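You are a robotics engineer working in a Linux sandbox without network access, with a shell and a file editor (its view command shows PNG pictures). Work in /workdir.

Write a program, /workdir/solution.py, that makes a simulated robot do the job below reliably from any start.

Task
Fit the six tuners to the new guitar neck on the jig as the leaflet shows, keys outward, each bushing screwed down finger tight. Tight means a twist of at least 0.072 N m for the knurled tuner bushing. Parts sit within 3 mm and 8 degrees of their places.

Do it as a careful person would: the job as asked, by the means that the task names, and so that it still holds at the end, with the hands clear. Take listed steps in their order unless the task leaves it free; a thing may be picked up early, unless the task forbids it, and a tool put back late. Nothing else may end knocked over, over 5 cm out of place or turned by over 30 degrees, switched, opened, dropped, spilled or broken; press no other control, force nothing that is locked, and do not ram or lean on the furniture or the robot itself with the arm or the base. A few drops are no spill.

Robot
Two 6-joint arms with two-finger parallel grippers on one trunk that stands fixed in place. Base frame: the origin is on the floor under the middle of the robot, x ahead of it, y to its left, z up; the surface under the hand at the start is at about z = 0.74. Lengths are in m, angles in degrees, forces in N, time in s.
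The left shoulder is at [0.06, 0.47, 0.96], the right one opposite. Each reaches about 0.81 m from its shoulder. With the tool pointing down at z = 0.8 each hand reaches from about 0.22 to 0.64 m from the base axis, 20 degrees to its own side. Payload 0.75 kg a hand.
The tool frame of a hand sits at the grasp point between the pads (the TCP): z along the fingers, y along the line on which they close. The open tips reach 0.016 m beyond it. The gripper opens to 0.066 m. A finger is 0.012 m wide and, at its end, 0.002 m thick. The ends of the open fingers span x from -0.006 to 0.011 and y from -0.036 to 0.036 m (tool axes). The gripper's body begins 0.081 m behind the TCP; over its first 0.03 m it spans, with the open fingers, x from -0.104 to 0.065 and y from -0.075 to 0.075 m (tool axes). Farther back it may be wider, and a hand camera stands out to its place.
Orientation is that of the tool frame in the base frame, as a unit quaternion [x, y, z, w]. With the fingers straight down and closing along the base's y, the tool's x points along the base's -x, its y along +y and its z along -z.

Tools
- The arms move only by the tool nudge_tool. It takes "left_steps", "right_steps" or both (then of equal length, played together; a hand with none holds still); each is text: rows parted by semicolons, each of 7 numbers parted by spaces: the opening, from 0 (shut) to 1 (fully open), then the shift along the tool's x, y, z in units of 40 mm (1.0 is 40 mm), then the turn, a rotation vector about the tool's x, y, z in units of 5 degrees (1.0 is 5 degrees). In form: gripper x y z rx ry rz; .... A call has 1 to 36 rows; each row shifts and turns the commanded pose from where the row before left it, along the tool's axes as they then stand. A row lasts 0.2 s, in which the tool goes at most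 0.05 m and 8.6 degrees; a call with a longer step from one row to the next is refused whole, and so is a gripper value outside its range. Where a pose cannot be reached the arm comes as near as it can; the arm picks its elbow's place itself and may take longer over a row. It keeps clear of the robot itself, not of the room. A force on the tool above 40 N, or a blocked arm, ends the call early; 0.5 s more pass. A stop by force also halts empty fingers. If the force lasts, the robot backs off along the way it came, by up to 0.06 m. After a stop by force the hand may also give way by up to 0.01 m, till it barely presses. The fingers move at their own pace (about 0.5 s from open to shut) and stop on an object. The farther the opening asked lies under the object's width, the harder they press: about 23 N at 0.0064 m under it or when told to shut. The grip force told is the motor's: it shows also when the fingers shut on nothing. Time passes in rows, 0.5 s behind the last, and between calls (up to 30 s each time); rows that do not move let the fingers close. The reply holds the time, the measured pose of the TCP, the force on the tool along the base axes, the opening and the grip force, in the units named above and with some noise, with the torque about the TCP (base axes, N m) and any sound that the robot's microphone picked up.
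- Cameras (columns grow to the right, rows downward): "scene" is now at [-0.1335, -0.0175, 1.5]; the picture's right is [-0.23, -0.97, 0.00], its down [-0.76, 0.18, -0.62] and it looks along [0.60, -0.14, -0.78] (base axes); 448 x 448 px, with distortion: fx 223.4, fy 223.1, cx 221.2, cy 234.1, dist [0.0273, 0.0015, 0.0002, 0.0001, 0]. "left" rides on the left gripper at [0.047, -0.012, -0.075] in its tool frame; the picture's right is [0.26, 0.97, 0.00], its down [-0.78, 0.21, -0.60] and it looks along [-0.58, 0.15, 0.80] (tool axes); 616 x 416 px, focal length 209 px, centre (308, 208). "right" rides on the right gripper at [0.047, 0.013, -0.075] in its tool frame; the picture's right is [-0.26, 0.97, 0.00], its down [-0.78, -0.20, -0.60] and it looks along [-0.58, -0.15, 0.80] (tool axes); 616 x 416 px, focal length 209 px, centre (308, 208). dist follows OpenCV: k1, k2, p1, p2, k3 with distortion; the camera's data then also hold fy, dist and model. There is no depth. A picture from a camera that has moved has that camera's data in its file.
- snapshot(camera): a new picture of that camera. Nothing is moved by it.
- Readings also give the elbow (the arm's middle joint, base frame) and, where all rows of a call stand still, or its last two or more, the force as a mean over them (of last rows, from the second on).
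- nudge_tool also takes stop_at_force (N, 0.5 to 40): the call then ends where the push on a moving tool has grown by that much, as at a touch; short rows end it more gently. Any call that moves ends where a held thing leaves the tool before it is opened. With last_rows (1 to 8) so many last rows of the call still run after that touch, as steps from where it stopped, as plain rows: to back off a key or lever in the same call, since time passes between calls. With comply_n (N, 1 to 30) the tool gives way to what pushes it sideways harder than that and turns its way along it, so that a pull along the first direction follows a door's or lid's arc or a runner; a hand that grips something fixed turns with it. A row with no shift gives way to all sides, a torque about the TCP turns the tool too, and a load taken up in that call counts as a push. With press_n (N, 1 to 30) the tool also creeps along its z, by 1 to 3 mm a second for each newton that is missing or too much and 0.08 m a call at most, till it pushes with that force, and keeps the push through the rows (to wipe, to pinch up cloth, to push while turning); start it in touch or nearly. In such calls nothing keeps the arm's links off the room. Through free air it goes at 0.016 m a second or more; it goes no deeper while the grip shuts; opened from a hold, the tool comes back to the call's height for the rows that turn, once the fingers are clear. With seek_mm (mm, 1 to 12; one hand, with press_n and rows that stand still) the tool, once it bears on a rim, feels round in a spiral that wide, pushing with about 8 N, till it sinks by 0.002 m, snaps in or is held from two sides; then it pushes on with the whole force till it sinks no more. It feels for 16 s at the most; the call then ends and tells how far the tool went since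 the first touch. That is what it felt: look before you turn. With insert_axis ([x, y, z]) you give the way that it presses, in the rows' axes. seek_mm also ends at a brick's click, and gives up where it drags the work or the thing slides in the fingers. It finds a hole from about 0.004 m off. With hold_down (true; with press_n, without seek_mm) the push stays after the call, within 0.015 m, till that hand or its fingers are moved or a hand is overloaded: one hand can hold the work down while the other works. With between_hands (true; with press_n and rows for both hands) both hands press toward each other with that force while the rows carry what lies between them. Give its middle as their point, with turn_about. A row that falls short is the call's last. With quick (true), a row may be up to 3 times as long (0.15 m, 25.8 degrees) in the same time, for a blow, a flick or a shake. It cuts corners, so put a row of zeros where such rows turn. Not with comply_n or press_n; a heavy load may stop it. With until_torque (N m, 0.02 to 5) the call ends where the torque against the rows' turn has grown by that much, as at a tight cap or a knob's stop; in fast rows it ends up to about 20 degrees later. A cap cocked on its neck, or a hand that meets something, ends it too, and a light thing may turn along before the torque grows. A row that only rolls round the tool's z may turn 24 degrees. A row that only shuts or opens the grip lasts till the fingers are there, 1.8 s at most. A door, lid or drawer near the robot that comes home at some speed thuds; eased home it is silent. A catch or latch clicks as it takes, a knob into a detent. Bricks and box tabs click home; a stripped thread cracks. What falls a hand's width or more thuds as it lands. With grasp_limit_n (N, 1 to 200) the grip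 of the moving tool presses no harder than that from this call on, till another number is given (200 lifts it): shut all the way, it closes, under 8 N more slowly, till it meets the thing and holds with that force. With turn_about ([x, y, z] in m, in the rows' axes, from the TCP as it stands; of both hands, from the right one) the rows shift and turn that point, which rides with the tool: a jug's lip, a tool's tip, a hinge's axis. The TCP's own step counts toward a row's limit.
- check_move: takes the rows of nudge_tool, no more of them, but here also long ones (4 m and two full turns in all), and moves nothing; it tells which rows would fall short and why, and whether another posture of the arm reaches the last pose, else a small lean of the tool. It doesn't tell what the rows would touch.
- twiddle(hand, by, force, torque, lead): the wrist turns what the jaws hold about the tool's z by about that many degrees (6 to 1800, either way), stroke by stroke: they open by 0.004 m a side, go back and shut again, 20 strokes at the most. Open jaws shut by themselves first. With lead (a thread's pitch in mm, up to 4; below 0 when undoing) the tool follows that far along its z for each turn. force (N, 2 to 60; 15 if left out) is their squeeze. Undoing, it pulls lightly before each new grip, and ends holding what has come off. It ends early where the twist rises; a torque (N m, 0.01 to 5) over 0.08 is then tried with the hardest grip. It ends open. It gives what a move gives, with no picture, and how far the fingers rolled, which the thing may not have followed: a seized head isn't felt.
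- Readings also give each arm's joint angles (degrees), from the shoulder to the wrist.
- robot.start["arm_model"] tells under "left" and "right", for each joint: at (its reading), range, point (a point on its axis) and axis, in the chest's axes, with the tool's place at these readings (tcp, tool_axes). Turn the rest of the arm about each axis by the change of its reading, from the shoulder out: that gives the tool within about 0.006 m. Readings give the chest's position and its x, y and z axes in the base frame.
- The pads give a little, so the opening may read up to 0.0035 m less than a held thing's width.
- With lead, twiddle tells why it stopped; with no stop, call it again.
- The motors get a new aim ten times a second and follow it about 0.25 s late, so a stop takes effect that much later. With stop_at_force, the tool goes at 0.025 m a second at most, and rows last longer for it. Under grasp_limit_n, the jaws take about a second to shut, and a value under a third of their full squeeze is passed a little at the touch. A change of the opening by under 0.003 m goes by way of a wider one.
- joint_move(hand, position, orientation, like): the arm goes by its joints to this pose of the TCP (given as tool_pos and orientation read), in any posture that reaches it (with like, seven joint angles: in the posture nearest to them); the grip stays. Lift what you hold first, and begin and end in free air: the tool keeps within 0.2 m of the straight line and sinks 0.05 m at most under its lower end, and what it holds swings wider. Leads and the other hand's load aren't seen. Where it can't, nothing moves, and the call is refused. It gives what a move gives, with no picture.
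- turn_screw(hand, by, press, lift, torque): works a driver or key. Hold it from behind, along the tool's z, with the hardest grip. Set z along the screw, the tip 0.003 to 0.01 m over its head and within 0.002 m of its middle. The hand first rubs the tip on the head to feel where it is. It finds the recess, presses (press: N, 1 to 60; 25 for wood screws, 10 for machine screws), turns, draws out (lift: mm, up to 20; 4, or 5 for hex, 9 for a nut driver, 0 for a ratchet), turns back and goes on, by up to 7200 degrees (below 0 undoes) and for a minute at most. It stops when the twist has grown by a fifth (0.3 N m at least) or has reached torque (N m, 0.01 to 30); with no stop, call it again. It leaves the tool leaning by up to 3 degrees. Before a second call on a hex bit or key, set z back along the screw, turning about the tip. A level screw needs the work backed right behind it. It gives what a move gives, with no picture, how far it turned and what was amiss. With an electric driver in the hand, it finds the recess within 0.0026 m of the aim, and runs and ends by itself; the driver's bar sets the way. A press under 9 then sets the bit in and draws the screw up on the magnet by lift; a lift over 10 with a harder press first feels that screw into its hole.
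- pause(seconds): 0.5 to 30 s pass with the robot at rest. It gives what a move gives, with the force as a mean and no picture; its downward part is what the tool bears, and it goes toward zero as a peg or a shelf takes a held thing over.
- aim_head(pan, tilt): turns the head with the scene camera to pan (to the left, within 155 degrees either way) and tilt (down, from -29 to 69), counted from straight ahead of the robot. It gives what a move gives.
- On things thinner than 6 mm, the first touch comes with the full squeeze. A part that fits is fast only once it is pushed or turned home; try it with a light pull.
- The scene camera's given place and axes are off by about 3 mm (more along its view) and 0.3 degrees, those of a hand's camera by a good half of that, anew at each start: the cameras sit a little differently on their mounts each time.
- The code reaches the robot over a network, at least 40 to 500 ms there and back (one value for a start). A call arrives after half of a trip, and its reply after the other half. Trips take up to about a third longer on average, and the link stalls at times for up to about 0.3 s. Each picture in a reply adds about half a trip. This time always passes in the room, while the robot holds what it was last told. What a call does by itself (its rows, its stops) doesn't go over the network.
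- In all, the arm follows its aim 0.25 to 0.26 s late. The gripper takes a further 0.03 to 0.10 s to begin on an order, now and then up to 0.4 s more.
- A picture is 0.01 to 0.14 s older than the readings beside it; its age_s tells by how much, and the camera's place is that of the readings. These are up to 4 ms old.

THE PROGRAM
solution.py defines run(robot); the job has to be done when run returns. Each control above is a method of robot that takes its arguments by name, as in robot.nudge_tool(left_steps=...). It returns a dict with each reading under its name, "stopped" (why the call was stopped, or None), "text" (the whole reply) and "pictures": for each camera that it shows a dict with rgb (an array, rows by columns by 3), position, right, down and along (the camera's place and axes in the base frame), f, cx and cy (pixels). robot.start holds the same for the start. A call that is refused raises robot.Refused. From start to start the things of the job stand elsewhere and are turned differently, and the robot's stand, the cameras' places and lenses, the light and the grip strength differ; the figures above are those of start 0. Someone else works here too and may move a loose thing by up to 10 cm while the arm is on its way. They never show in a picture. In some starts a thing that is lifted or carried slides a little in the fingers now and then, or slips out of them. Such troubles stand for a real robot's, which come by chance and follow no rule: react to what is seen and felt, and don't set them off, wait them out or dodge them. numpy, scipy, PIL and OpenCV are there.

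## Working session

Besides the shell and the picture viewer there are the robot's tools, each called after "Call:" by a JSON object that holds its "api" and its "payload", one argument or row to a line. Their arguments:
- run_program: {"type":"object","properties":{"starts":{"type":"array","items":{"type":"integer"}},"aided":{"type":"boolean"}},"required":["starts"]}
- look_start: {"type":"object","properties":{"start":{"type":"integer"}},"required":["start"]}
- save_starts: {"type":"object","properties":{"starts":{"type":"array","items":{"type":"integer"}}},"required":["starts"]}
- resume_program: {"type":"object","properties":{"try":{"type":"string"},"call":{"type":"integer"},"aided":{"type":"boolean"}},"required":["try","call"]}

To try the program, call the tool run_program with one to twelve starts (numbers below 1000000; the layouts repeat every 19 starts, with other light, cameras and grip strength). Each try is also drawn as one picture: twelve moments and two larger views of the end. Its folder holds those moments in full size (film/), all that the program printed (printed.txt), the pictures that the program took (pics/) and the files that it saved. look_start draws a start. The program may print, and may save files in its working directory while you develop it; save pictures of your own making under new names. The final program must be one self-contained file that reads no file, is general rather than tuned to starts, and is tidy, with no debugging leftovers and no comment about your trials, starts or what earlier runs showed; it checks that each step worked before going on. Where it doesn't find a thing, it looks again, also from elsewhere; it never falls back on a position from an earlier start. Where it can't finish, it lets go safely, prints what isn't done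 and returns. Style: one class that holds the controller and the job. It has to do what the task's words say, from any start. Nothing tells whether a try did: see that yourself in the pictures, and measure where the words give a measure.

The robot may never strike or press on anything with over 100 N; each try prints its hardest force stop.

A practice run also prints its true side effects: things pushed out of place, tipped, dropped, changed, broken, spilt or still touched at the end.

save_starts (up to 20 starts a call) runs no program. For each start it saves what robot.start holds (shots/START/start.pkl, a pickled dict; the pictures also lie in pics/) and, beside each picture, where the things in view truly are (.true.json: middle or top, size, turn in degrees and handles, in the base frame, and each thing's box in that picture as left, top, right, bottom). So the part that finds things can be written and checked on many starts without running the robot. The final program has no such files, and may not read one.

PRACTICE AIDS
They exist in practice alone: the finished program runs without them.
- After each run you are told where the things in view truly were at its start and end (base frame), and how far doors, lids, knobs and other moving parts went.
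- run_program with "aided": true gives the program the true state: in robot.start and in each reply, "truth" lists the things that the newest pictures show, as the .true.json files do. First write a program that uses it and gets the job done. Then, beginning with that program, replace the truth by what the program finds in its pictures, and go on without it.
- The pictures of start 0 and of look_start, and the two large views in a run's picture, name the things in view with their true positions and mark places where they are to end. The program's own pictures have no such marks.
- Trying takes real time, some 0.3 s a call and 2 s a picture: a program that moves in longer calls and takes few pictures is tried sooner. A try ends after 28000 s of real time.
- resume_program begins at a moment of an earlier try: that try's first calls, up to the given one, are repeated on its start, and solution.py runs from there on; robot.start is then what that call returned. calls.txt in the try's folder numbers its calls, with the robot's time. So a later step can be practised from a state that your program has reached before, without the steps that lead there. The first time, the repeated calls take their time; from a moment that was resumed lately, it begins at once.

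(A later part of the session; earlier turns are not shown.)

```bash
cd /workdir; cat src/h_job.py
```

```text
    # ------------------------------------------------------------ searching

    def get_bearings(self):
        """Finds the jig, the board and the neck, and calibrates both arms on them."""
        if not self.parts:
            self.state, self.spread = np.zeros(len(FIRST_SPREAD)), FIRST_SPREAD.copy()
        view, sightings = self.overview(), Counter()
        for name, place in USUAL_PLACES.items():
            self.seek_landmark(view, name, frame(origin=place), (0.07, 0.11), 7 * DEG)
        self.forget(self.pose("board")[:3, 3])
        for hand, name, spot, reach, heading in FIRST_LOOKS:
            self.stand = self.pose("neck")
            view = self.look_at(carry(self.pose(name), np.r_[spot, 10] * MM), reach, hands=[hand], heading=heading * DEG)
            sightings.update(name for name, fit in view.agreement.items() if fit > 0.55)
        for name in LANDMARKS:
            if sightings[name] < 3:
                raise Mishap(f"the {name} is not found")
        self.oriented = True
        self.find_parts("tuner", "bushing")

    def forget(self, near):
        """Begins the search anew, from a place outward."""
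        odd, seen = np.zeros((2,) + SEARCH_GRID.shape[:2])
        self.search = Record(odd=odd, seen=seen, near=near, leads=[], spots=[], again=self.search is not None)

    def ground(self):
        """A grid of points just over the surfaces on which parts may lie."""
        points = carry(self.pose("jig"), SEARCH_GRID)
        points[..., 2] = self.terrain(parts=False)[cells(points)] + 7 * MM
        return points

    def scan(self, view):
        """Adds what stands out in a view to the search, leaving out the things that are known."""
        known, neck, points = view.hidden.copy(), 0 * view.hidden, self.ground()
        for body, pose in self.things():
            paint(known, view, [item for item in body.blocks + body.patches if np.ptp(item.corners, axis=0).max() < 38 * MM],
                  pose, 1, grow=2)
        paint(neck, view, SHAPES["neck"].blocks, self.pose("neck"), 1)
        odd, seen = oddness(view, points, known)
        seen *= shows(view, project(view, points), neck) | (points[..., 2] > TABLE + 45 * MM)
        self.search.odd += odd * seen
        self.search.seen += seen

    def follow_lead(self):
        """Inspects the place that stands out most, or else looks where it has not; tells whether either is left."""
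        search, points = self.search, self.ground()
        known = [core for part in self.parts for core in cores(part.kind, self.place_of(part))]
        likely = np.interp(points[..., 2] - TABLE, [0.03, 0.045, 0.065, 0.066], [1, 0.5, 0.5, 0])
        scores = cv2.GaussianBlur(search.odd / (search.seen + 5) * likely, (0, 0), 3) * clear_of(points, known + search.leads, 15 * MM)
        blind = points[(cv2.blur(search.seen, (15, 15)) < 5) & (likely > 0) & clear_of(points, search.spots, 40 * MM)]
        if scores.max() > (0.24 if len(blind) else 0.12):
            search.leads.append(points.reshape(-1, 3)[scores.argmax()])
            self.inspect(search.leads[-1])
        elif len(blind):
            search.spots.append(blind[distance(blind, search.near).argmin()])
            self.look_at(search.spots[-1], 0.24, self.generator.normal(size=3) * 0.2 - UP)
        else:
            return False
        return True

    def inspect(self, point):
        """Looks at a place closely from two sides, and notes the part that lies there."""
        sights = self.generator.normal(size=(2, 3)) * 0.2 * self.search.again - UP
        view = self.look_at(point, 0.13, sights[0])
        views = [view, self.look_at(point, 0.13, unit((point - SHOULDER[view.camera]) * (1, 1, 0)) + sights[1], [view.camera])]
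        for view in views:
            self.screen(view, point)
        pose, fit, kind = max(((*self.recognise(views, kind, point), kind) for kind in SURE_FIT), key=SECOND)
        if fit > SURE_FIT[kind] and self.vacant(kind, pose):
            self.parts.append(Record(kind=kind, pose=pose, seat=self.seat_at(kind, pose), to_go=THREAD_TURN, tight=False))

    def vacant(self, kind, pose):
        """Whether a part at this pose would keep out of those that are known, but for a bushing on its post."""
        others = [part for part in self.parts if part.kind == kind or self.bare(part) != "post"]
        return all(distance(cores(kind, pose)[:, None], cores(part.kind, self.place_of(part))).min() > 9 * MM for part in others)

    def seat_at(self, kind, pose):
        """The seat, if any, in which a part sits when it has this pose."""
        for seat in range(len(POCKETS)):
            place = self.seat_pose(kind, seat)
            step = step_to(place if kind == "tuner" else spun_like(place, pose), pose)
            if np.hypot(*step[:2]) < 3 * MM and step[2] < SEAT_SLACK[kind] and np.linalg.norm(step[3:]) < 8 * DEG:
                return seat
        return None

    def find_parts(self, *kinds):
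        """Searches till six parts of these kinds are known, going over the table twice at most."""
        rounds = 0
        while rounds < 2 and any(sum(part.kind == kind for part in self.parts) < len(POCKETS) for kind in kinds):
            try:
                if not self.follow_lead():
                    self.forget(self.search.near)
                    rounds += 1
            except Mishap as mishap:
                self.complain(mishap)

    def lose(self, part):
        """Gives up what is known of a part and looks again where it was."""
        place = carry(self.place_of(part), MIDDLE[part.kind])
        self.parts = [other for other in self.parts if other is not part]
        for arm in self.arms.values():
            arm.held = None if arm.held is part else arm.held
        self.forget(place)

    # ------------------------------------------------------------ handling the small parts

    def hover(self, hand, tool):
        """A pose back from a grasp, from which the camera sees the part between the open fingers."""
        tools = shifted(backed(tool), np.arange(0, 0.1, 0.005)[:, None] * UP)
        return tools[np.isfinite(self.tightness(hand, shifted(tools, -5 * MM * UP), FULL_OPENING, self.terrain())).argmax()]

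    def sight(self, hand, part):
        """Measures a loose part anew from where the hand is, and tells how far that has moved it."""
        view, before = self.look(hand), part.pose
        self.screen(view, before[:3, 3], part)
        pose, fit = self.rest_part([view], part.kind, before, self.terrain(parts=False))
        if fit < SURE_FIT[part.kind]:
            self.lose(part)
            raise Mishap(f"a {part.kind} is not where it was")
        part.pose = spun_like(pose, before) if part.kind == "bushing" else pose
        return distance(*(carry(pose, SHAPES[part.kind].corners) for pose in (before, part.pose))).max()

    def pick(self, part, leg, goal):
        """Takes a part from where it lies, and tells with which hand."""
        for _ in range(3):
            self.travel(leg.hand, self.hover(leg.hand, part.pose @ leg.grasp), FULL_OPENING)
            if self.sight(leg.hand, part) < 4 * MM:
                break
            leg = self.route(part, goal)
        hand, tool, width = leg.hand, part.pose @ leg.grasp, PINCH_WIDTH[part.kind]
        self.grip(hand, width + GRIP_MARGIN)
        self.settle(hand, shifted(tool, 9 * MM * upward(tool)), 0.9 * MM)
        self.sink(hand, (self.tool(hand) - tool)[:3, 3] @ upward(tool) - 1.2 * MM)
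        self.grip(hand, 0, grasp_limit_n=200)
        part.grip, self.arms[hand].held = inverse(self.tool(hand)) @ part.pose, part
        if abs(self.reply[hand + "_width"] - width) > 3 * MM:
            self.release(hand)
            self.lose(part)
            raise Mishap(f"the fingers missed a {part.kind}")
        self.rise(hand, 22 * MM)
        self.check_grip(hand, 2)
        return hand

    def check_grip(self, hand, doubt):
        """Makes sure by touch and by sight that a part is held, measures how, and gives the view."""
        self.check_hold(hand)
        view = self.look(hand)
        if all(self.measure_grip(hand, view, doubt * factor) < PART_FIT for factor in (1, 2.5, 4)):
            raise Mishap(f"the {self.arms[hand].held.kind} does not sit in the fingers as it should")
        return view

    def release(self, hand):
        part, opening = self.arms[hand].held, self.reply[hand + "_width"] + GRIP_MARGIN
        part.pose, self.arms[hand].held = self.place_of(part), None
        self.grip(hand, opening)
        self.rise(hand, 30 * MM)

    def lower(self, hand, floor):
        """Sets down what a hand holds, from just over a floor, and lets go."""
        part, tool = self.arms[hand].held, self.tool(hand)
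        gap = min(clearance(part.kind, self.place_of(part), floor), self.lowest(hand, tool) - floor[cells(tool[:3, 3])])
        self.arrive(hand, shifted(tool, (4 * MM - gap) * UP))
        self.sink(hand, self.tool(hand)[2, 3] - tool[2, 3] + gap + 1 * MM)
        self.release(hand)

    def set_down(self, hand, leg):
        """Leaves a part at a stop on its way, to take it again in another grasp."""
        part = self.arms[hand].held
        self.travel(hand, shifted(leg.tool, 15 * MM * UP))
        self.check_hold(hand)
        self.measure_grip(hand, self.look(hand), 1.5)
        self.lower(hand, self.terrain(part))
        part.pose = shifted(leg.rest, (carry(part.pose, MIDDLE[part.kind]) - carry(leg.rest, MIDDLE[part.kind])) * (1, 1, 0))

    def put_aside(self, hand):
        """Frees a hand after a mishap: what it still holds is set down in a clear place."""
        part = self.arms[hand].held
        if self.holds(hand):
            floor, tool = self.terrain(part), self.tool(hand)
            spots = self.clear_spots(part.kind, floor)
            height = tool[2, 3] - self.lowest(hand, tool) + 20 * MM
            tools = np.array([frame(about(2, angle * DEG) @ tool[:3, :3], spot + height * UP)
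                              for spot in spots for angle in range(-90, 91, 30)])
            self.travel(hand, tools[self.strain(hand, tools).argmin()])
            self.lower(hand, floor)
        self.lose(part)

    def choose(self, kind, goal):
        """The loose part that is easiest to bring to a goal, and the first leg of its way."""
        self.find_parts(kind)
        loose = [part for part in self.parts if part.kind == kind and part.seat is None]
        for direct in (True, False):
            options = []
            for part in loose:
                with suppress(Mishap):
                    options.append((part, self.route(part, goal, direct=direct)))
            best = min(options, key=lambda option: option[1].cost, default=None)
            if best and (best[1].cost < EASY_ROUTE + REGRASP or not direct):
                return best
        for part in loose:
            self.lose(part)
        raise Mishap(f"no {kind} is within reach")

    def fit_one(self, kind, seat):
        """Brings a part into a seat, setting it down on the way where the grasp or the hand has to change."""
        goal = shifted(self.seat_pose(kind, seat), RELEASE_HEIGHT[kind] * UP)
        part, leg = self.choose(kind, goal)
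        for _ in range(6):
            hand = self.pick(part, leg, goal)
            leg = self.route(part, goal, hand)
            if leg.legs == 1:
                return self.insert(hand, leg.tool, seat)
            self.set_down(hand, leg)
            leg = self.route(part, goal)
        raise Mishap(f"a {kind} gets no nearer to its place")

    def offset(self, part, seat):
        return (self.place_of(part) - self.seat_pose(part.kind, seat))[:3, 3]

    def over_seat(self, part, seat, tool, shift):
        """The pose, much like a given one, of the hand that holds a part at a shift from its seat."""
        pose = self.seat_pose(part.kind, seat)
        return shifted(spun_like(pose, tool @ part.grip) if part.kind == "bushing" else pose, shift) @ inverse(part.grip)

    def insert(self, hand, tool, seat):
        """Lowers a tuner into its pocket or a bushing on to its post; where it lands on the rim, tries the next likely spot."""
        part = self.arms[hand].held
        kind, rim = part.kind, RIM_HEIGHT[part.kind]
        self.travel(hand, self.over_seat(part, seat, tool, (rim + 11 * MM) * UP))
        spots, chances = aiming_spots(kind, carry(tool @ part.grip, PINCH_POINT[kind]) - (tool @ self.arms[hand].mount)[:3, 3])
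        highest = rim
        for attempt in range(8):
            if max(self.check_grip(hand, 1).agreement.get(name, 0) for name in ("jig", "neck")) < 0.35:
                self.oriented = self.neck_laid
                raise Mishap("the jig is not where it was")
            aim = spots[np.argmax(capture(kind, spots[:, None], spots) @ chances)]
            self.settle(hand, self.over_seat(part, seat, tool, aim + (rim + 3.5 * MM) * UP), AIM[kind])
            self.sink(hand, self.offset(part, seat)[2] - rim + PLUNGE[kind])
            self.jostle(0.3 * MM)
            self.check_hold(hand)
            self.measure_grip(hand, self.look(hand), 1)
            landing = self.offset(part, seat)
            if landing[2] < highest - ENTRY[kind] + 0.2 * MM * attempt and self.push_home(hand, seat):
                break
            highest = np.clip(landing[2] - 0.6 * MM, highest, rim + 2 * MM)
            chances *= 1 - 0.85 * capture(kind, spots, landing)
            self.rise(hand, rim + 10 * MM - min(self.offset(part, seat)[2], rim))
        else:
            raise Mishap(f"a {kind} does not go in")
        self.release(hand)
        part.seat, part.to_go = seat, THREAD_TURN
        self.grip(hand, FULL_OPENING)
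        self.check_seat(part, self.look(hand))

    def push_home(self, hand, seat):
        """Lowers a part that has entered its seat to where it can be let go, and tells whether it got there."""
        part = self.arms[hand].held
        for _ in range(3):
            height = self.offset(part, seat)[2] - RELEASE_HEIGHT[part.kind]
            if height > 2 * MM:
                self.sink(hand, min(height, 7 * MM))
        return self.offset(part, seat)[2] < RELEASE_HEIGHT[part.kind] + 5 * MM

    def seated(self, part, view):
        """The pose in which a view shows a fitted part, if it shows it in its seat."""
        place, name = self.seat_pose(part.kind, part.seat), self.bare(part)
        self.screen(view, place[:3, 3], part)
        height, shifts, twists = SEAT_PLAY[name]
        pose, fit = self.match_part([view], name, shifted(place, height * MM * UP), looseness(shifts, twists))
        return pose if fit > SEAT_FIT[name] and self.seat_at(part.kind, pose) == part.seat else None

    def check_seat(self, part, view):
        """Makes sure that a part sits in its place, from a view or else from two closer ones, and gives its pose."""
        pose, point = self.seated(part, view), carry(self.place_of(part), MIDDLE[part.kind])
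        for sight in (-UP, unit(point - SHOULDER[view.camera]) - UP):
            if pose is None:
                pose = self.seated(part, self.look_at(point, 0.13, sight))
        if pose is None:
            self.lose(part)
            raise Mishap(f"a {part.kind} does not sit in its place")
        return pose

    def fitted(self, kind):
        """The parts of a kind that sit in their seats, by seat."""
        return {part.seat: part for part in self.parts if part.kind == kind and part.seat is not None}

    def check_seats(self, kind, view):
        for part in self.fitted(kind).values():
            self.check_seat(part, view)

    # ------------------------------------------------------------ the neck

    def neck_errors(self, goal):
        """How far the neck's head and heel are from where a pose puts them."""
        return carry(self.pose("neck"), NECK_ENDS) - carry(goal, NECK_ENDS)

    def watch_neck(self, doubt):
        """Measures with both cameras how the neck lies in the fingers."""
        neck, tool = self.arms["right"].held, self.tool("right")
        pose = tool @ neck.grip
        self.check_hold("right")
        for slide in (doubt, 3 * doubt + 2, 12):
            self.expect("neck", pose, looseness((0.6, slide, slide), (0.5 * slide, 0.5, 0.2), pose[:3, :3], pose[:3, :3] @ NECK_BALANCE))
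            if min(self.look(hand).agreement.get("neck", 1) for hand in HANDS[::-1]) > 0.55:
                neck.grip = inverse(self.tool("right")) @ self.pose("neck")
                return
        raise Mishap("the neck is not seen in the fingers")

    def neck_tool(self, pose, height):
        """The pose of the hand that holds the neck at a height over a pose."""
        return shifted(pose, height * MM * UP) @ inverse(self.arms["right"].held.grip)

    def watch_pockets(self):
        """Posts the left hand's camera beyond the pockets, and gives its view."""
        view = self.look_at(carry(self.pose("jig"), np.array([0, 215, 45]) * MM), 0.22, np.array([0, -1, -1.2]), ["left"])
        self.arms["left"].watching = True
        return view

    def take_neck(self):
        """Lifts the neck at its point of balance, while the left hand's camera watches."""
        if not self.arms["left"].watching:
            self.watch_pockets()
        grasps = frame(leaning(*lattice((-90, 90), np.arange(-35, 31, 5)).T * DEG), NECK_BALANCE)
        grasp = grasps[sum(self.strain("right", pose @ grasps) for pose in (self.pose("neck"), self.neck_seat())).argmin()]
        self.travel("right", shifted(self.pose("neck") @ grasp, 50 * MM * UP), FULL_OPENING)
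        self.doubt("neck", sliding(1, 0.2))
        if self.look("right").agreement.get("neck", 0) < 0.55:
            self.find_neck()
            raise Mishap("the neck is not where it was")
        self.settle("right", shifted(self.pose("neck") @ grasp, 14 * MM * UP), 1 * MM)
        self.sink("right", 13 * MM)
        self.grip("right", 0, grasp_limit_n=200)
        self.arms["right"].held = Record(kind="neck", grip=inverse(self.tool("right")) @ self.pose("neck"))
        self.neck_laid = False
        self.rise("right", 38 * MM)
        self.watch_neck(3)

    def carry_neck(self, goal):
        """Levels the neck just over the height of the posts, and carries it to above a pose."""
        def move(pose):
            self.glide("right", self.neck_tool(pose, 57))
            with suppress(Mishap):
                self.watch_neck(1.5)
            self.check_hold("right")

        for _ in range(3):
            now = self.pose("neck")
            move(frame(spun_like(self.stand, now)[:3, :3], np.r_[now[:2, 3], goal[2, 3]]))
            if self.neck_errors(goal)[:, 2].min() > 49 * MM:
                break
        move(goal)
        self.arms["right"].arrivals = 0

    def align_neck(self, height, tolerance):
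        """Holds the neck at a height over its seat, with head and heel in line with it."""
        for _ in range(4):
            ends = carry(self.arms["right"].held.grip, NECK_ENDS)
            self.settle("right", self.neck_tool(self.neck_seat(), height), 0.8 * MM, ends)
            self.watch_neck(1)
            if distance(self.neck_errors(self.neck_seat())[:, :2], 0).max() < tolerance:
                break

    def sink_neck(self, height):
        """Lowers the neck to a height over its seat, and tells how far above that its head or heel stays."""
        self.sink("right", self.neck_errors(self.neck_seat())[:, 2].mean() - height * MM)
        self.jostle(0.3 * MM)
        self.watch_neck(1)
        return self.neck_errors(self.neck_seat())[:, 2].max() - height * MM

    def let_neck_go(self):
        self.grip("right", FULL_OPENING)
        self.arms["right"].held = None
        self.rise("right", 50 * MM)

    def lay_neck(self):
        """Lays the neck over the posts, with its heel in the cradle."""
        self.check_seats("tuner", self.watch_pockets())
        self.take_neck()
        self.carry_neck(self.neck_seat())
        for _ in range(3):
            self.align_neck(39, 1.5 * MM)
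            if self.sink_neck(22) < 5 * MM:
                break
        else:
            raise Mishap("the neck does not go over the posts")
        for _ in range(5):
            self.align_neck(14, 1 * MM)
            if self.sink_neck(-3) < 5 * MM or self.sink_neck(-3) < 5 * MM:
                break
        else:
            raise Mishap("the neck does not go down")
        self.let_neck_go()
        self.check_neck()

    def check_neck(self):
        """Makes sure from both ends that the neck lies in its seat, with a post in each hole."""
        self.doubt("neck", looseness((1, 1, 1), (0.2, 0.5, 0.2)))
        view = self.look("left")
        self.arms["left"].watching = False
        self.check_seats("tuner", view)
        self.look_at(carry(self.neck_seat(), NECK_ENDS[1]), 0.18, hands=["right"])
        errors = self.neck_errors(self.neck_seat())
        if distance(errors.mean(0), 0) > 2.7 * MM or errors[:, 2].max() > 3.5 * MM:
            raise Mishap("the neck does not lie in its seat")
        self.neck_laid = True

    def find_neck(self):
        """Looks for the neck anew, first with the head's camera."""
        self.seek_landmark(self.overview(), "neck", shifted(self.stand, (0.07, 0, 0)), (0.08, 0.05), 7 * DEG)
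        self.doubt("neck", looseness((8, 8, 10), (2, 6, 1)))
        for spot, reach in (((0, -0.2, 0), 0.36), ((0, -0.05, 0), 0.22), ((0, -0.4, 0), 0.22)):
            self.look_at(carry(self.pose("neck"), spot), reach)

    def return_neck(self):
        """Frees the hand: if it still holds the neck, that goes back on its stand."""
        if self.holds("right"):
            self.jump("right", self.joints("right"))
            self.rise("right", 30 * MM)
            self.carry_neck(self.stand)
            self.settle("right", self.neck_tool(self.stand, 12), 1 * MM)
            self.sink("right", 14 * MM)
        self.let_neck_go()
        self.find_neck()

    def uncover_pockets(self):
        self.take_neck()
        self.return_neck()

    # ------------------------------------------------------------ screwing

    def stroke(self, hand, tools):
        """Takes a new hold of a bushing and turns it through tool poses; tells how far, if it kept its hold."""
        nearest = np.argmin([np.linalg.norm(step_to(self.tool(hand), tool)[3:]) for tool in tools])
        way_back = [self.readings_for(hand, tool) for tool in shifted(tools[nearest:0:-1], 7 * MM * UP)]
        self.arrive(hand, tools[0], way_back, opening=PINCH_WIDTH["bushing"] + GRIP_MARGIN)
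        before = self.tool(hand)
        self.follow(hand, [self.readings_for(hand, tool) for tool in shifted(tools[1:], -1.5 * MM * UP)],
                    opening=0, grasp_limit_n=SQUEEZE)
        gripped = abs(self.reply[hand + "_width"] - PINCH_WIDTH["bushing"]) < 2.5 * MM
        return -step_to(before, self.tool(hand))[5] * gripped

    def turn_bushing(self, hand, arc, pose, part):
        """Gives a bushing some strokes, short ones as it gets tight; tells whether the fingers kept their hold."""
        turned, free = 0, max(part.to_go, 0)
        for _ in range(7):
            lowered = shifted(pose, -THREAD_LENGTH * min(turned, free) / THREAD_TURN * UP)
            angle = self.stroke(hand, lowered @ central(arc, max(int(part.to_go / ARC_STEP), SHORT_STROKE)))
            turned, part.to_go = turned + angle, part.to_go - angle
            if angle == 0 or turned > 380 * DEG or part.to_go < -SPARE_TURN:
                break
        self.grip(hand, PINCH_WIDTH["bushing"] + GRIP_MARGIN)
        self.rise(hand, 25 * MM)
        self.jostle(0.3 * MM)
        return angle != 0

    def screw_down(self, part):
        """Turns a bushing till it is down on the neck, and on by a spare angle through which the fingers slip on it."""
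        hand, arc = self.stroke_arc(part)
        self.travel(hand, shifted(self.place_of(part) @ arc[len(arc) // 2], 25 * MM * UP), FULL_OPENING)
        for slack in np.linspace(1.3, 2.1, 16) * MM:
            pose = self.check_seat(part, self.look(hand))
            height = (pose - self.place_of(part))[2, 3]
            if height > slack:
                part.to_go = max(part.to_go, min((height - slack) / THREAD_LENGTH, 1) * THREAD_TURN)
            if part.to_go < -SPARE_TURN:
                part.tight = True
                return
            if not self.turn_bushing(hand, arc, frame(self.place_of(part)[:3, :3], pose[:3, 3]), part):
                arc = central(arc, SHORT_STROKE)
        raise Mishap("a bushing does not go down")

    # ------------------------------------------------------------ the job

    def inspect_work(self):
        """Takes a last look at the neck and the bushings."""
        self.check_seats("bushing", self.look_at(carry(self.pose("neck"), (0, -0.04, 0.02)), 0.15))
        self.inspected = True

    def free_seat(self, kind):
        return min(set(range(len(POCKETS))) - set(self.fitted(kind)), default=None)

    def free_hand(self):
        """The step that frees a hand after a mishap, if one is needed."""
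        for hand, arm in self.arms.items():
            if arm.held:
                return self.return_neck if arm.held.kind == "neck" else partial(self.put_aside, hand)
        return None

    def next_step(self):
        """The first thing that is still to do, in the order of the leaflet."""
        if not self.oriented:
            return self.get_bearings
        if not self.neck_laid:
            if self.pockets_covered():
                return self.uncover_pockets
            return self.lay_neck if self.free_seat("tuner") is None else partial(self.fit_one, "tuner", self.free_seat("tuner"))
        for part in self.fitted("bushing").values():
            if not part.tight:
                return partial(self.screw_down, part)
        if self.free_seat("bushing") is not None:
            return partial(self.fit_one, "bushing", self.free_seat("bushing"))
        return None if self.inspected else self.inspect_work

    def complain(self, mishap):
        """Tells of a mishap, and gives up after too many."""
        print(f"Mishap: {mishap}.")
        self.setbacks += 1
        self.patience -= 1
        if self.patience < 0 or self.setbacks > 12:
            raise Defeat

    def attempt(self, step):
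        """Tries a step, and tells whether it worked."""
        try:
            step()
        except (Mishap, ArithmeticError, ValueError, cv2.error) as mishap:
            self.complain(mishap)
            return False
        return True

    def work(self):
        """Does the job, puts down what the hands still hold, withdraws them, and tells what is not done."""
        with suppress(Defeat):
            while step := self.free_hand() or self.next_step():
                progress = self.progress()
                self.attempt(step)
                self.setbacks *= self.progress() <= progress
        for step in (self.free_hand(), *(partial(self.park, hand) for hand in HANDS)):
            with suppress(Defeat):
                step and self.attempt(step)
        self.report()

    def progress(self):
        return sum(self.tally().values())

    def tally(self):
        return {"tuners fitted": len(self.fitted("tuner")), "necks laid": int(self.neck_laid),
                "bushings put on": len(self.fitted("bushing")),
                "bushings tight": sum(part.tight for part in self.fitted("bushing").values())}

    def report(self):
        if self.inspected:
            print("Done: the six tuners are fitted and their bushings are tight.")
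        else:
            print("Not finished:", ", ".join(f"{count} {what}" for what, count in self.tally().items()))


def run(robot):
    TunerFitter(robot).work()
```

```bash
cd /workdir; cat src/d_sense.py src/e_move.py
```

```text
# ---------------------------------------------------------------- the robot and its job

class Mishap(Exception):
    """A step that went wrong."""


class Defeat(Exception):
    """One mishap too many."""


SLOTS = dict(left=slice(0, 52), right=slice(52, 104), jig=slice(104, 110), board=slice(110, 116), neck=slice(116, 122))
CLEAR_FIT, GOOD_FIT, PART_FIT, FINGER_FIT = 0.65, 0.42, 0.47, 0.75
SEAT_FIT = dict(tuner=0.47, post=0.38, head=0.47)
SURE_FIT = dict(tuner=0.53, bushing=0.68)
NEAR = (5, 3, 2, 2)
EASY_ROUTE, REGRASP, SLANT = 3.0, 1.5, 0.7
ARC_STEP, SHORT_STROKE, SQUEEZE = 7 * DEG, 4, 24
USUAL_PLACES = dict(board=(0.45, 0.2, TABLE), jig=(0.55, -0.2, TABLE), neck=(0.4, 0.1, TABLE + NECK_REST * MM))
FIRST_LOOKS = (("right", "jig", (-70, 130), 0.36, 0), ("right", "jig", (0, 215), 0.2, 50), ("right", "neck", (0, -230), 0.26, -30),
               ("right", "board", (-70, -100), 0.24, 70), ("left", "board", (0, -60), 0.38, 0), ("left", "jig", (0, 215), 0.24, -50),
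               ("left", "board", (90, -10), 0.26, 0), ("left", "board", (0, 90), 0.26, 60), ("left", "board", (-100, 20), 0.26, 0),
               ("left", "board", (-30, -90), 0.26, -70))
FIRST_SPREAD = np.diag(np.r_[ARM_SPREAD, ARM_SPREAD, [0] * 18] ** 2)


class TunerFitter:
    def __init__(self, robot):
        self.robot, self.reply = robot, robot.start
        self.generator = np.random.default_rng(0)
        self.state, self.spread = np.zeros(len(FIRST_SPREAD)), FIRST_SPREAD.copy()
        self.surfaces = {name: surface_points(SHAPES[name], self.generator) for name in LANDMARKS}
        self.origins, self.parts, self.arms, self.stand, self.search = {}, [], {}, None, None
        self.oriented = self.neck_laid = self.inspected = False
        self.setbacks, self.patience = 0, 40
        for hand in HANDS:
            joints = read_joints(self.reply, hand)
            mount = inverse(forward(hand, joints)[0]) @ make_view(self.reply["pictures"][hand]).pose
            self.arms[hand] = Record(mount=mount, anchor=joints, aim=joints, bias=np.zeros(6), sure=False, arrivals=0,
                                     opening=FULL_OPENING, held=None, parked=False, watching=False)

    # ------------------------------------------------------------ where things truly are

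    def joints(self, hand):
        return read_joints(self.reply, hand)

    def tool_at(self, hand, joints):
        """The true pose of a tool at these readings, and its step per error of the arm."""
        errors = self.state[SLOTS[hand]].copy()
        errors[LOCAL_TERMS] *= nearness(joints, self.arms[hand].anchor)
        true, step, rates = error_model(hand, joints, errors)
        return stepped(forward(hand, true)[0], step), rates

    def tool(self, hand):
        return self.tool_at(hand, self.joints(hand))[0]

    def readings_for(self, hand, tool):
        """The joint readings at which a tool truly has this pose."""
        joints = backward(hand, tool)
        if np.isnan(joints).any():
            joints = backward(hand, shifted(tool, -0.03 * unit(tool[:3, 3] - SHOULDER[hand])))
        for _ in range(5):
            if not np.isfinite(joints).all():
                break
            joints = joints + np.linalg.solve(jacobian(hand, joints), step_to(self.tool_at(hand, joints)[0], tool))
        return joints

    def pose(self, name):
        return stepped(self.origins[name], self.state[SLOTS[name]])

    def expect(self, name, pose, spread):
        """Forgets where a landmark was and takes it to be at a pose, within a covariance."""
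        slot = SLOTS[name]
        self.origins[name], self.state[slot] = pose, 0
        self.spread[slot], self.spread[:, slot] = 0, 0
        self.doubt(name, spread)

    def doubt(self, name, spread):
        """Allows for a landmark having moved."""
        self.spread[SLOTS[name], SLOTS[name]] += spread

    def jostle(self, shift):
        """Allows for the jig having been pushed a little, with all that lies on it."""
        pivot, steps = carry(self.pose("jig"), [0, 0.2, 0]), np.zeros((len(self.state), 6))
        for name in ("jig", "neck")[:1 + self.neck_laid]:
            steps[SLOTS[name]] = lever(self.pose(name)[:3, 3] - pivot)
        self.spread += steps @ np.diag([shift, shift, 0, 0, 0, shift / 0.35]) ** 2 @ steps.T

    # ------------------------------------------------------------ looking

    def look(self, camera):
        """Takes a picture and learns from it where the camera and the landmarks are."""
        view = self.snapshot(camera)
        self.register(view)
        return view

    def snapshot(self, camera):
        view = make_view(self.robot.snapshot(camera=camera)["pictures"][camera])
        view.camera = camera
        if camera in HANDS:
            view.joints = backward(camera, view.pose @ inverse(self.arms[camera].mount))
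            view.fingers, view.held = finger_shape(self.reply[camera + "_width"]), self.arms[camera].held
            self.locate(view)
            paint(view.hidden, view, view.fingers.blocks, view.tool, 1, grow=4)
        for hand in HANDS:
            if hand != camera:
                paint(view.hidden, view, *arm_blocks(hand, self.tool(hand), self.joints(hand)), 1, grow=4)
        return view

    def locate(self, view):
        """Sets a view's pose from the present estimate, with its steps per term of the estimate."""
        view.steps, view.mount_steps = np.zeros((2, 6, len(self.state)))
        if view.camera == "scene":
            return
        slot = SLOTS[view.camera]
        view.tool, rates = self.tool_at(view.camera, view.joints)
        view.pose = view.tool @ stepped(self.arms[view.camera].mount, self.state[slot][MOUNT_TERMS])
        view.mount_steps[:, slot][:, MOUNT_TERMS] = np.kron(np.eye(2), view.tool[:3, :3])
        view.steps[:, slot] = lever(view.pose[:3, 3] - view.tool[:3, 3]) @ rates
        view.steps += view.mount_steps

    def landmark_steps(self, view, name):
        """How a landmark steps against a camera, about that camera, per term of the estimate."""
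        steps = -view.steps
        steps[:, SLOTS[name]] += lever(view.pose[:3, 3] - self.pose(name)[:3, 3])
        return steps

    def cover(self, view, name):
        """The pixels in which other things hide a landmark."""
        hidden = view.hidden.copy()
        for part in self.parts:
            paint(hidden, view, SHAPES[self.bare(part)].blocks, self.place_of(part), 1, grow=2)
        if name != "neck" and "neck" in self.origins:
            paint(hidden, view, SHAPES["neck"].blocks, self.pose("neck"), 1, grow=3)
        return hidden

    def register(self, view):
        """Updates the estimate from the fingers and the landmarks in a view."""
        self.drift(view.camera, view.joints)
        view.agreement = {}
        if not view.held:
            fit, *estimate = max((self.track(view, "fingers", self.state, reaches) for reaches in (NEAR, (14, 9, *NEAR))), key=FIRST)
            view.agreement["fingers"] = fit
            if fit > FINGER_FIT:
                self.state, self.spread = estimate
        names = sorted((name for name in self.origins if self.showing(view, name) > 0.03), key=partial(self.showing, view))
        doubtful = [name for name in names[::-1] if not self.register_landmark(view, name, CLEAR_FIT)]
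        for name in sorted(doubtful, key=lambda name: name == "jig" and self.pockets_covered()):
            self.register_landmark(view, name, GOOD_FIT)
        self.locate(view)

    def register_landmark(self, view, name, least):
        """Fits the estimate to a landmark, and tells whether that is settled; if less than a clear fit will do, it may have moved."""
        state, spread = self.state, self.spread.copy()
        view.cover = self.cover(view, name)
        best = self.track(view, name, self.match(view, name) if self.blur(view, name) > 2.5 else state)
        if best[0] is None:
            return True
        if max(best[0], least) < CLEAR_FIT and not (name == "jig" and self.pockets_covered()):
            if name == "neck" and self.neck_laid:
                self.jostle(8 * MM)
            else:
                self.doubt(name, sliding(8, 1.5))
            again = self.track(view, name, self.match(view, name))
            if again[0] is not None and again[0] > best[0] + 0.1:
                best = again
        view.agreement[name] = best[0]
        self.state, self.spread = best[1:] if best[0] > least else (state, spread)
        return best[0] > least

    def track(self, view, name, guess, reaches=NEAR):
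        """How well the edges of a landmark or the fingers can be fitted, and the estimate that follows."""
        before, self.state = self.state, guess
        for reach in reaches:
            self.locate(view)
            if name == "fingers":
                body, pose, hidden, steps = view.fingers, view.tool, 0 * view.hidden, -view.mount_steps
            else:
                body, pose, hidden, steps = SHAPES[name], self.pose(name), view.cover, self.landmark_steps(view, name)
            eye = view.pose[:3, 3]
            found = find_edges(view, outline(body, carry(inverse(pose), eye)), pose, reach, hidden)
            rows = edge_rows(found, eye)
            weighted = rows.T * edge_weights(found, reach)
            information = weighted @ rows
            gain = self.spread @ steps.T @ inverse(np.eye(6) + information @ steps @ self.spread @ steps.T)
            self.state = before + gain @ (weighted @ found.misses + information @ steps @ (self.state - before))
        after, self.state = self.state, before
        spread = self.spread - gain @ information @ steps @ self.spread
        return agreement(found) if len(found.misses) >= 20 else None, after, (spread + spread.T) / 2

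    def match(self, view, name):
        """An estimate, within its doubt, that lays a landmark on its colours and its edges."""
        self.locate(view)
        pose, eye, steps = self.pose(name), view.pose[:3, 3], self.landmark_steps(view, name)
        edges = outline(SHAPES[name], carry(inverse(pose), eye))
        surface, stuff = self.surfaces[name]
        points = carry(pose, np.vstack([edges.points, surface]))
        kinds = np.r_[edge_directions(view, edges, pose), 8 + stuff]
        pixels = project(view, points)
        chosen = np.flatnonzero((abs(pixels - view.centre) < view.centre + 20).all(1))
        chosen = self.generator.permutation(chosen)[:600]
        doubt = steps @ self.spread @ steps.T + 1e-12 * np.eye(6)
        step = hunt([(view, self.maps(view), kinds[chosen], points[chosen])], eye, doubt, self.generator)
        return self.state + self.spread @ steps.T @ np.linalg.solve(doubt, step)

    def drift(self, hand, joints):
        """Lets the local part of an arm's errors fade as the arm leaves the posture of its last picture."""
        kept = nearness(joints, self.arms[hand].anchor)
        terms = np.arange(len(self.state))[SLOTS[hand]][LOCAL_TERMS]
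        self.state[terms] *= kept
        self.spread[terms] *= kept
        self.spread[:, terms] *= kept
        self.spread[terms, terms] += (1.02 - kept ** 2) * ARM_SPREAD[LOCAL_TERMS] ** 2
        self.arms[hand].anchor = joints

    def showing(self, view, name):
        """The share of a landmark's edges that lie in a view."""
        self.locate(view)
        return shows(view, project(view, carry(self.pose(name), SHAPES[name].points))).mean()

    def blur(self, view, name):
        """By how many pixels a landmark may lie off its expected place in a view."""
        self.locate(view)
        points = carry(self.pose(name), self.generator.permutation(SHAPES[name].points))
        arms = points[shows(view, project(view, points))] - view.pose[:3, 3]
        steps = self.landmark_steps(view, name)
        spread = steps @ self.spread @ steps.T
        angles = [np.trace(lever(arm)[:3] @ spread @ lever(arm)[:3].T) / (arm @ arm) for arm in arms[:12]]
        return view.focal * np.sqrt(np.mean(angles)) if angles else 0

    def grey(self, view):
        """The tones of the bare table in a view."""
        pixels = project(view, lattice(np.arange(0.28, 0.7, 0.008), np.arange(-0.5, 0.5, 0.008), [TABLE]))
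        shades = tones(sample(view.image, np.vstack([view.centre, pixels[shows(view, pixels)]])[None])[0])
        middle = np.array([0, 0, np.median(shades[:, 2])])
        for width in (0.2, 0.12, 0.08, 0.06):
            weights = np.exp(-0.5 * (((shades - middle) / (width, width, 0.5)) ** 2).sum(1)) + 1e-9
            middle = weights @ shades / weights.sum()
        return middle

    def maps(self, view):
        """A view's maps of edges in eight directions, followed by those of the materials."""
        if not hasattr(view, "maps"):
            view.maps = np.vstack([2 * edge_maps(view), likeness(view, self.grey(view))])
        return view.maps

    def seek_landmark(self, view, name, guess, shift, twist):
        """Searches a scene view widely for a landmark that lies level."""
        surface, stuff = self.surfaces[name]
        points = carry(guess, surface)
        pivot, spread = points.mean(0), np.diag([*shift, 0, 0, 0, twist]) ** 2
        step = hunt([(view, self.maps(view), 8 + stuff, points)], pivot, spread, self.generator)
        self.expect(name, shifted(swung(guess, step[3:], pivot), step[:3]), sliding(12, 3))
        view.cover = view.hidden
        self.state = self.track(view, name, self.match(view, name))[1]
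        self.expect(name, self.pose(name), sliding(8, 0.8))

    def overview(self):
        """A picture from the head's camera with the arms out of the way; after mishaps, from a new angle."""
        for hand in HANDS:
            self.park(hand)
        if self.setbacks > 1:
            self.order("aim_head", pan=self.generator.uniform(-25, 0), tilt=self.generator.uniform(48, 58))
        return self.snapshot("scene")

    # ------------------------------------------------------------ moving

    def order(self, control, **arguments):
        try:
            self.reply = getattr(self.robot, control)(**arguments)
        except self.robot.Refused as refusal:
            raise Mishap(f"the robot refused a move: {refusal}") from refusal
        return self.reply

    def play(self, hand, commands, opening=None, **options):
        """Moves the fingers, then the arm through commanded postures; tells whether it came to their end."""
        arm = self.arms[hand]
        if opening is not None and opening != arm.opening:
            arm.opening, commands = opening, [arm.aim, *commands]
        poses = np.array([forward(hand, joints)[0] for joints in [arm.aim, *commands]])
        rows = [" ".join(f"{value:.6f}" for value in (arm.opening / FULL_OPENING, *step[:3, 3] / ROW_SHIFT,
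                                                      *turn_vector(step[:3, :3]) / ROW_TURN))
                for step in inverse(poses[:-1]) @ poses[1:]]
        for first in range(0, len(rows), MOST_ROWS):
            reply = self.order("nudge_tool", **{hand + "_steps": ";".join(rows[first:first + MOST_ROWS])}, **options)
            if reply["stopped"] or "short" in reply["text"]:
                self.lose_aim(hand)
                return False
        arm.aim = commands[-1]
        return True

    def lose_aim(self, hand):
        """Guesses the command after a call that has changed it in its own way."""
        arm, joints = self.arms[hand], self.joints(hand)
        arm.aim, arm.sure = joints - slack(hand, joints)[0] - arm.bias, False

    def command(self, hand, joints):
        """Commands a posture by a joint move, which is more exact than rows and makes the command known."""
        if not np.isfinite(joints).all():
            raise Mishap("a pose is out of reach")
        pose = forward(hand, joints)[0]
        self.order("joint_move", hand=hand, position=pose[:3, 3].tolist(), orientation=quaternion(pose[:3, :3]).tolist(),
                   like=np.insert(joints * JOINT_SIGNS[hand] / DEG, 2, 0).tolist())
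        self.arms[hand].aim, self.arms[hand].sure = joints, True
        if self.reply["stopped"]:
            self.lose_aim(hand)

    def jump(self, hand, joints):
        self.command(hand, joints - slack(hand, joints)[0] - self.arms[hand].bias)

    def follow(self, hand, postures, **options):
        """Moves through postures, commanding beyond each by what sag and friction take away."""
        if not np.isfinite(postures).all():
            raise Mishap("a pose is out of reach")
        arm, last, commands = self.arms[hand], self.joints(hand), []
        sag, friction = slack(hand, last)
        lead = (arm.aim - last + sag + arm.bias) / friction
        for joints in postures:
            lead = np.clip(lead + (joints - last) / (0.05 * DEG), -1, 1)
            sag, friction = slack(hand, joints)
            commands += in_rows(hand, (commands or [arm.aim])[-1], joints - sag - arm.bias + lead * friction)
            last = joints
        return self.play(hand, commands, **options)

    def line(self, hand, start, goal, pace):
        """The postures along a straight line between two tool poses, a pace apart."""
        step = step_to(start, goal)
        count = int(max(np.linalg.norm(step[:3]) / pace, np.linalg.norm(step[3:]) / (6 * DEG))) + 1
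        return [self.readings_for(hand, stepped(start, step * (k + 1) / count)) for k in range(count)]

    def glide(self, hand, goal, pace=20 * MM, **options):
        return self.follow(hand, self.line(hand, self.tool(hand), goal, pace), **options)

    def rise(self, hand, height):
        tool = self.tool(hand)
        return self.glide(hand, shifted(tool, height * upward(tool)))

    def grip(self, hand, opening, **options):
        """Moves the fingers alone and waits for them."""
        return self.play(hand, [self.arms[hand].aim], min(opening, FULL_OPENING), **options)

    def arrive(self, hand, goal, via=None, **options):
        """Comes down on a pose with every joint running against its friction, and learns from the miss."""
        arm, joints = self.arms[hand], self.readings_for(hand, goal)
        way = self.readings_for(hand, shifted(goal, 7 * MM * upward(goal))) - joints
        sag, friction = slack(hand, joints)
        way, lead = np.copysign(np.maximum(abs(way), 0.2 * DEG), way), np.copysign(friction, way)
        if via is None:
            self.jump(hand, joints + way + lead)
        else:
            self.follow(hand, via + [joints + way], **options)
        self.jump(hand, joints - lead)
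        arm.arrivals += 1
        gain = max(0.9 / arm.arrivals, 0.4) * arm.sure
        arm.bias += np.clip(gain * (self.joints(hand) - joints), -0.6 * DEG, 0.6 * DEG)
        arm.bias = np.clip(arm.bias, -1.5 * DEG, 1.5 * DEG)

    def settle(self, hand, goal, tolerance, points=np.zeros((1, 3))):
        """Arrives at a pose again and again, till points that ride with the tool are near enough to their places."""
        for attempt in range(5):
            self.arrive(hand, goal)
            misses = carry(self.tool(hand), points) - carry(goal, points)
            if distance(misses * (1, 1, 0.4), 0).max() < tolerance * (1 + attempt / 4):
                break

    def sink(self, hand, depth):
        """Lowers the command from where the tool is, so that it presses lightly on what it meets."""
        tool = self.tool(hand)
        lower = self.readings_for(hand, shifted(tool, -depth * upward(tool)))
        self.command(hand, self.arms[hand].aim + lower - self.joints(hand))

    def lowest(self, hand, tool):
        """The height of the lowest point of a hand and of what it holds."""
        held, corners = self.arms[hand].held, [GRIPPERS[hand].corners, finger_shape(self.arms[hand].opening).corners]
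        if held:
            corners.append(carry(held.grip, SHAPES[held.kind].corners))
        return carry(tool, np.vstack(corners))[:, 2].min()

    def aloft(self, hand, tool):
        """A tool pose raised, if need be, above everything on the table."""
        return shifted(tool, max(SAFE_HEIGHT - self.lowest(hand, tool), 0) * UP)

    def travel(self, hand, goal, opening=None):
        """Goes up, across and down to a tool pose; the other arm makes way first."""
        other = HANDS[hand == "left"]
        if not self.arms[other].parked and not self.arms[other].watching:
            self.park(other)
        self.arms[hand].parked, self.arms[hand].watching, self.arms[hand].arrivals = False, False, 0
        self.cross(hand, goal, opening)

    def cross(self, hand, goal, opening=None):
        held = self.arms[hand].held
        for _ in range(3):
            if not self.arms[hand].sure:
                self.glide(hand, self.aloft(hand, self.tool(hand)))
                self.jump(hand, self.joints(hand))
            start = self.tool(hand)
            up, over = self.aloft(hand, start), self.aloft(hand, goal)
            postures = self.line(hand, start, up, 30 * MM)
            for joints in in_rows(hand, postures[-1], self.readings_for(hand, over), 0.85):
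                tool = self.tool_at(hand, joints)[0]
                lift = max(SAFE_HEIGHT - self.lowest(hand, tool), 0) / distance(tool[:2, 3], SHOULDER[hand][:2])
                postures.append(joints - [0, lift, 0, 0, 0, 0])
            if self.follow(hand, postures + self.line(hand, over, goal, 20 * MM), opening=opening):
                return
            if held:
                self.check_hold(hand)
        raise Mishap("the way is blocked")

    def park(self, hand):
        self.cross(hand, frame(leaning(0, 0), SHOULDER[hand] + PARKING))
        self.arms[hand].parked, self.arms[hand].watching = True, False

    def holds(self, hand):
        return self.reply[hand + "_width"] > 0.4 * PINCH_WIDTH[self.arms[hand].held.kind]

    def check_hold(self, hand):
        if not self.holds(hand):
            raise Mishap(f"the {self.arms[hand].held.kind} has slipped out")
```

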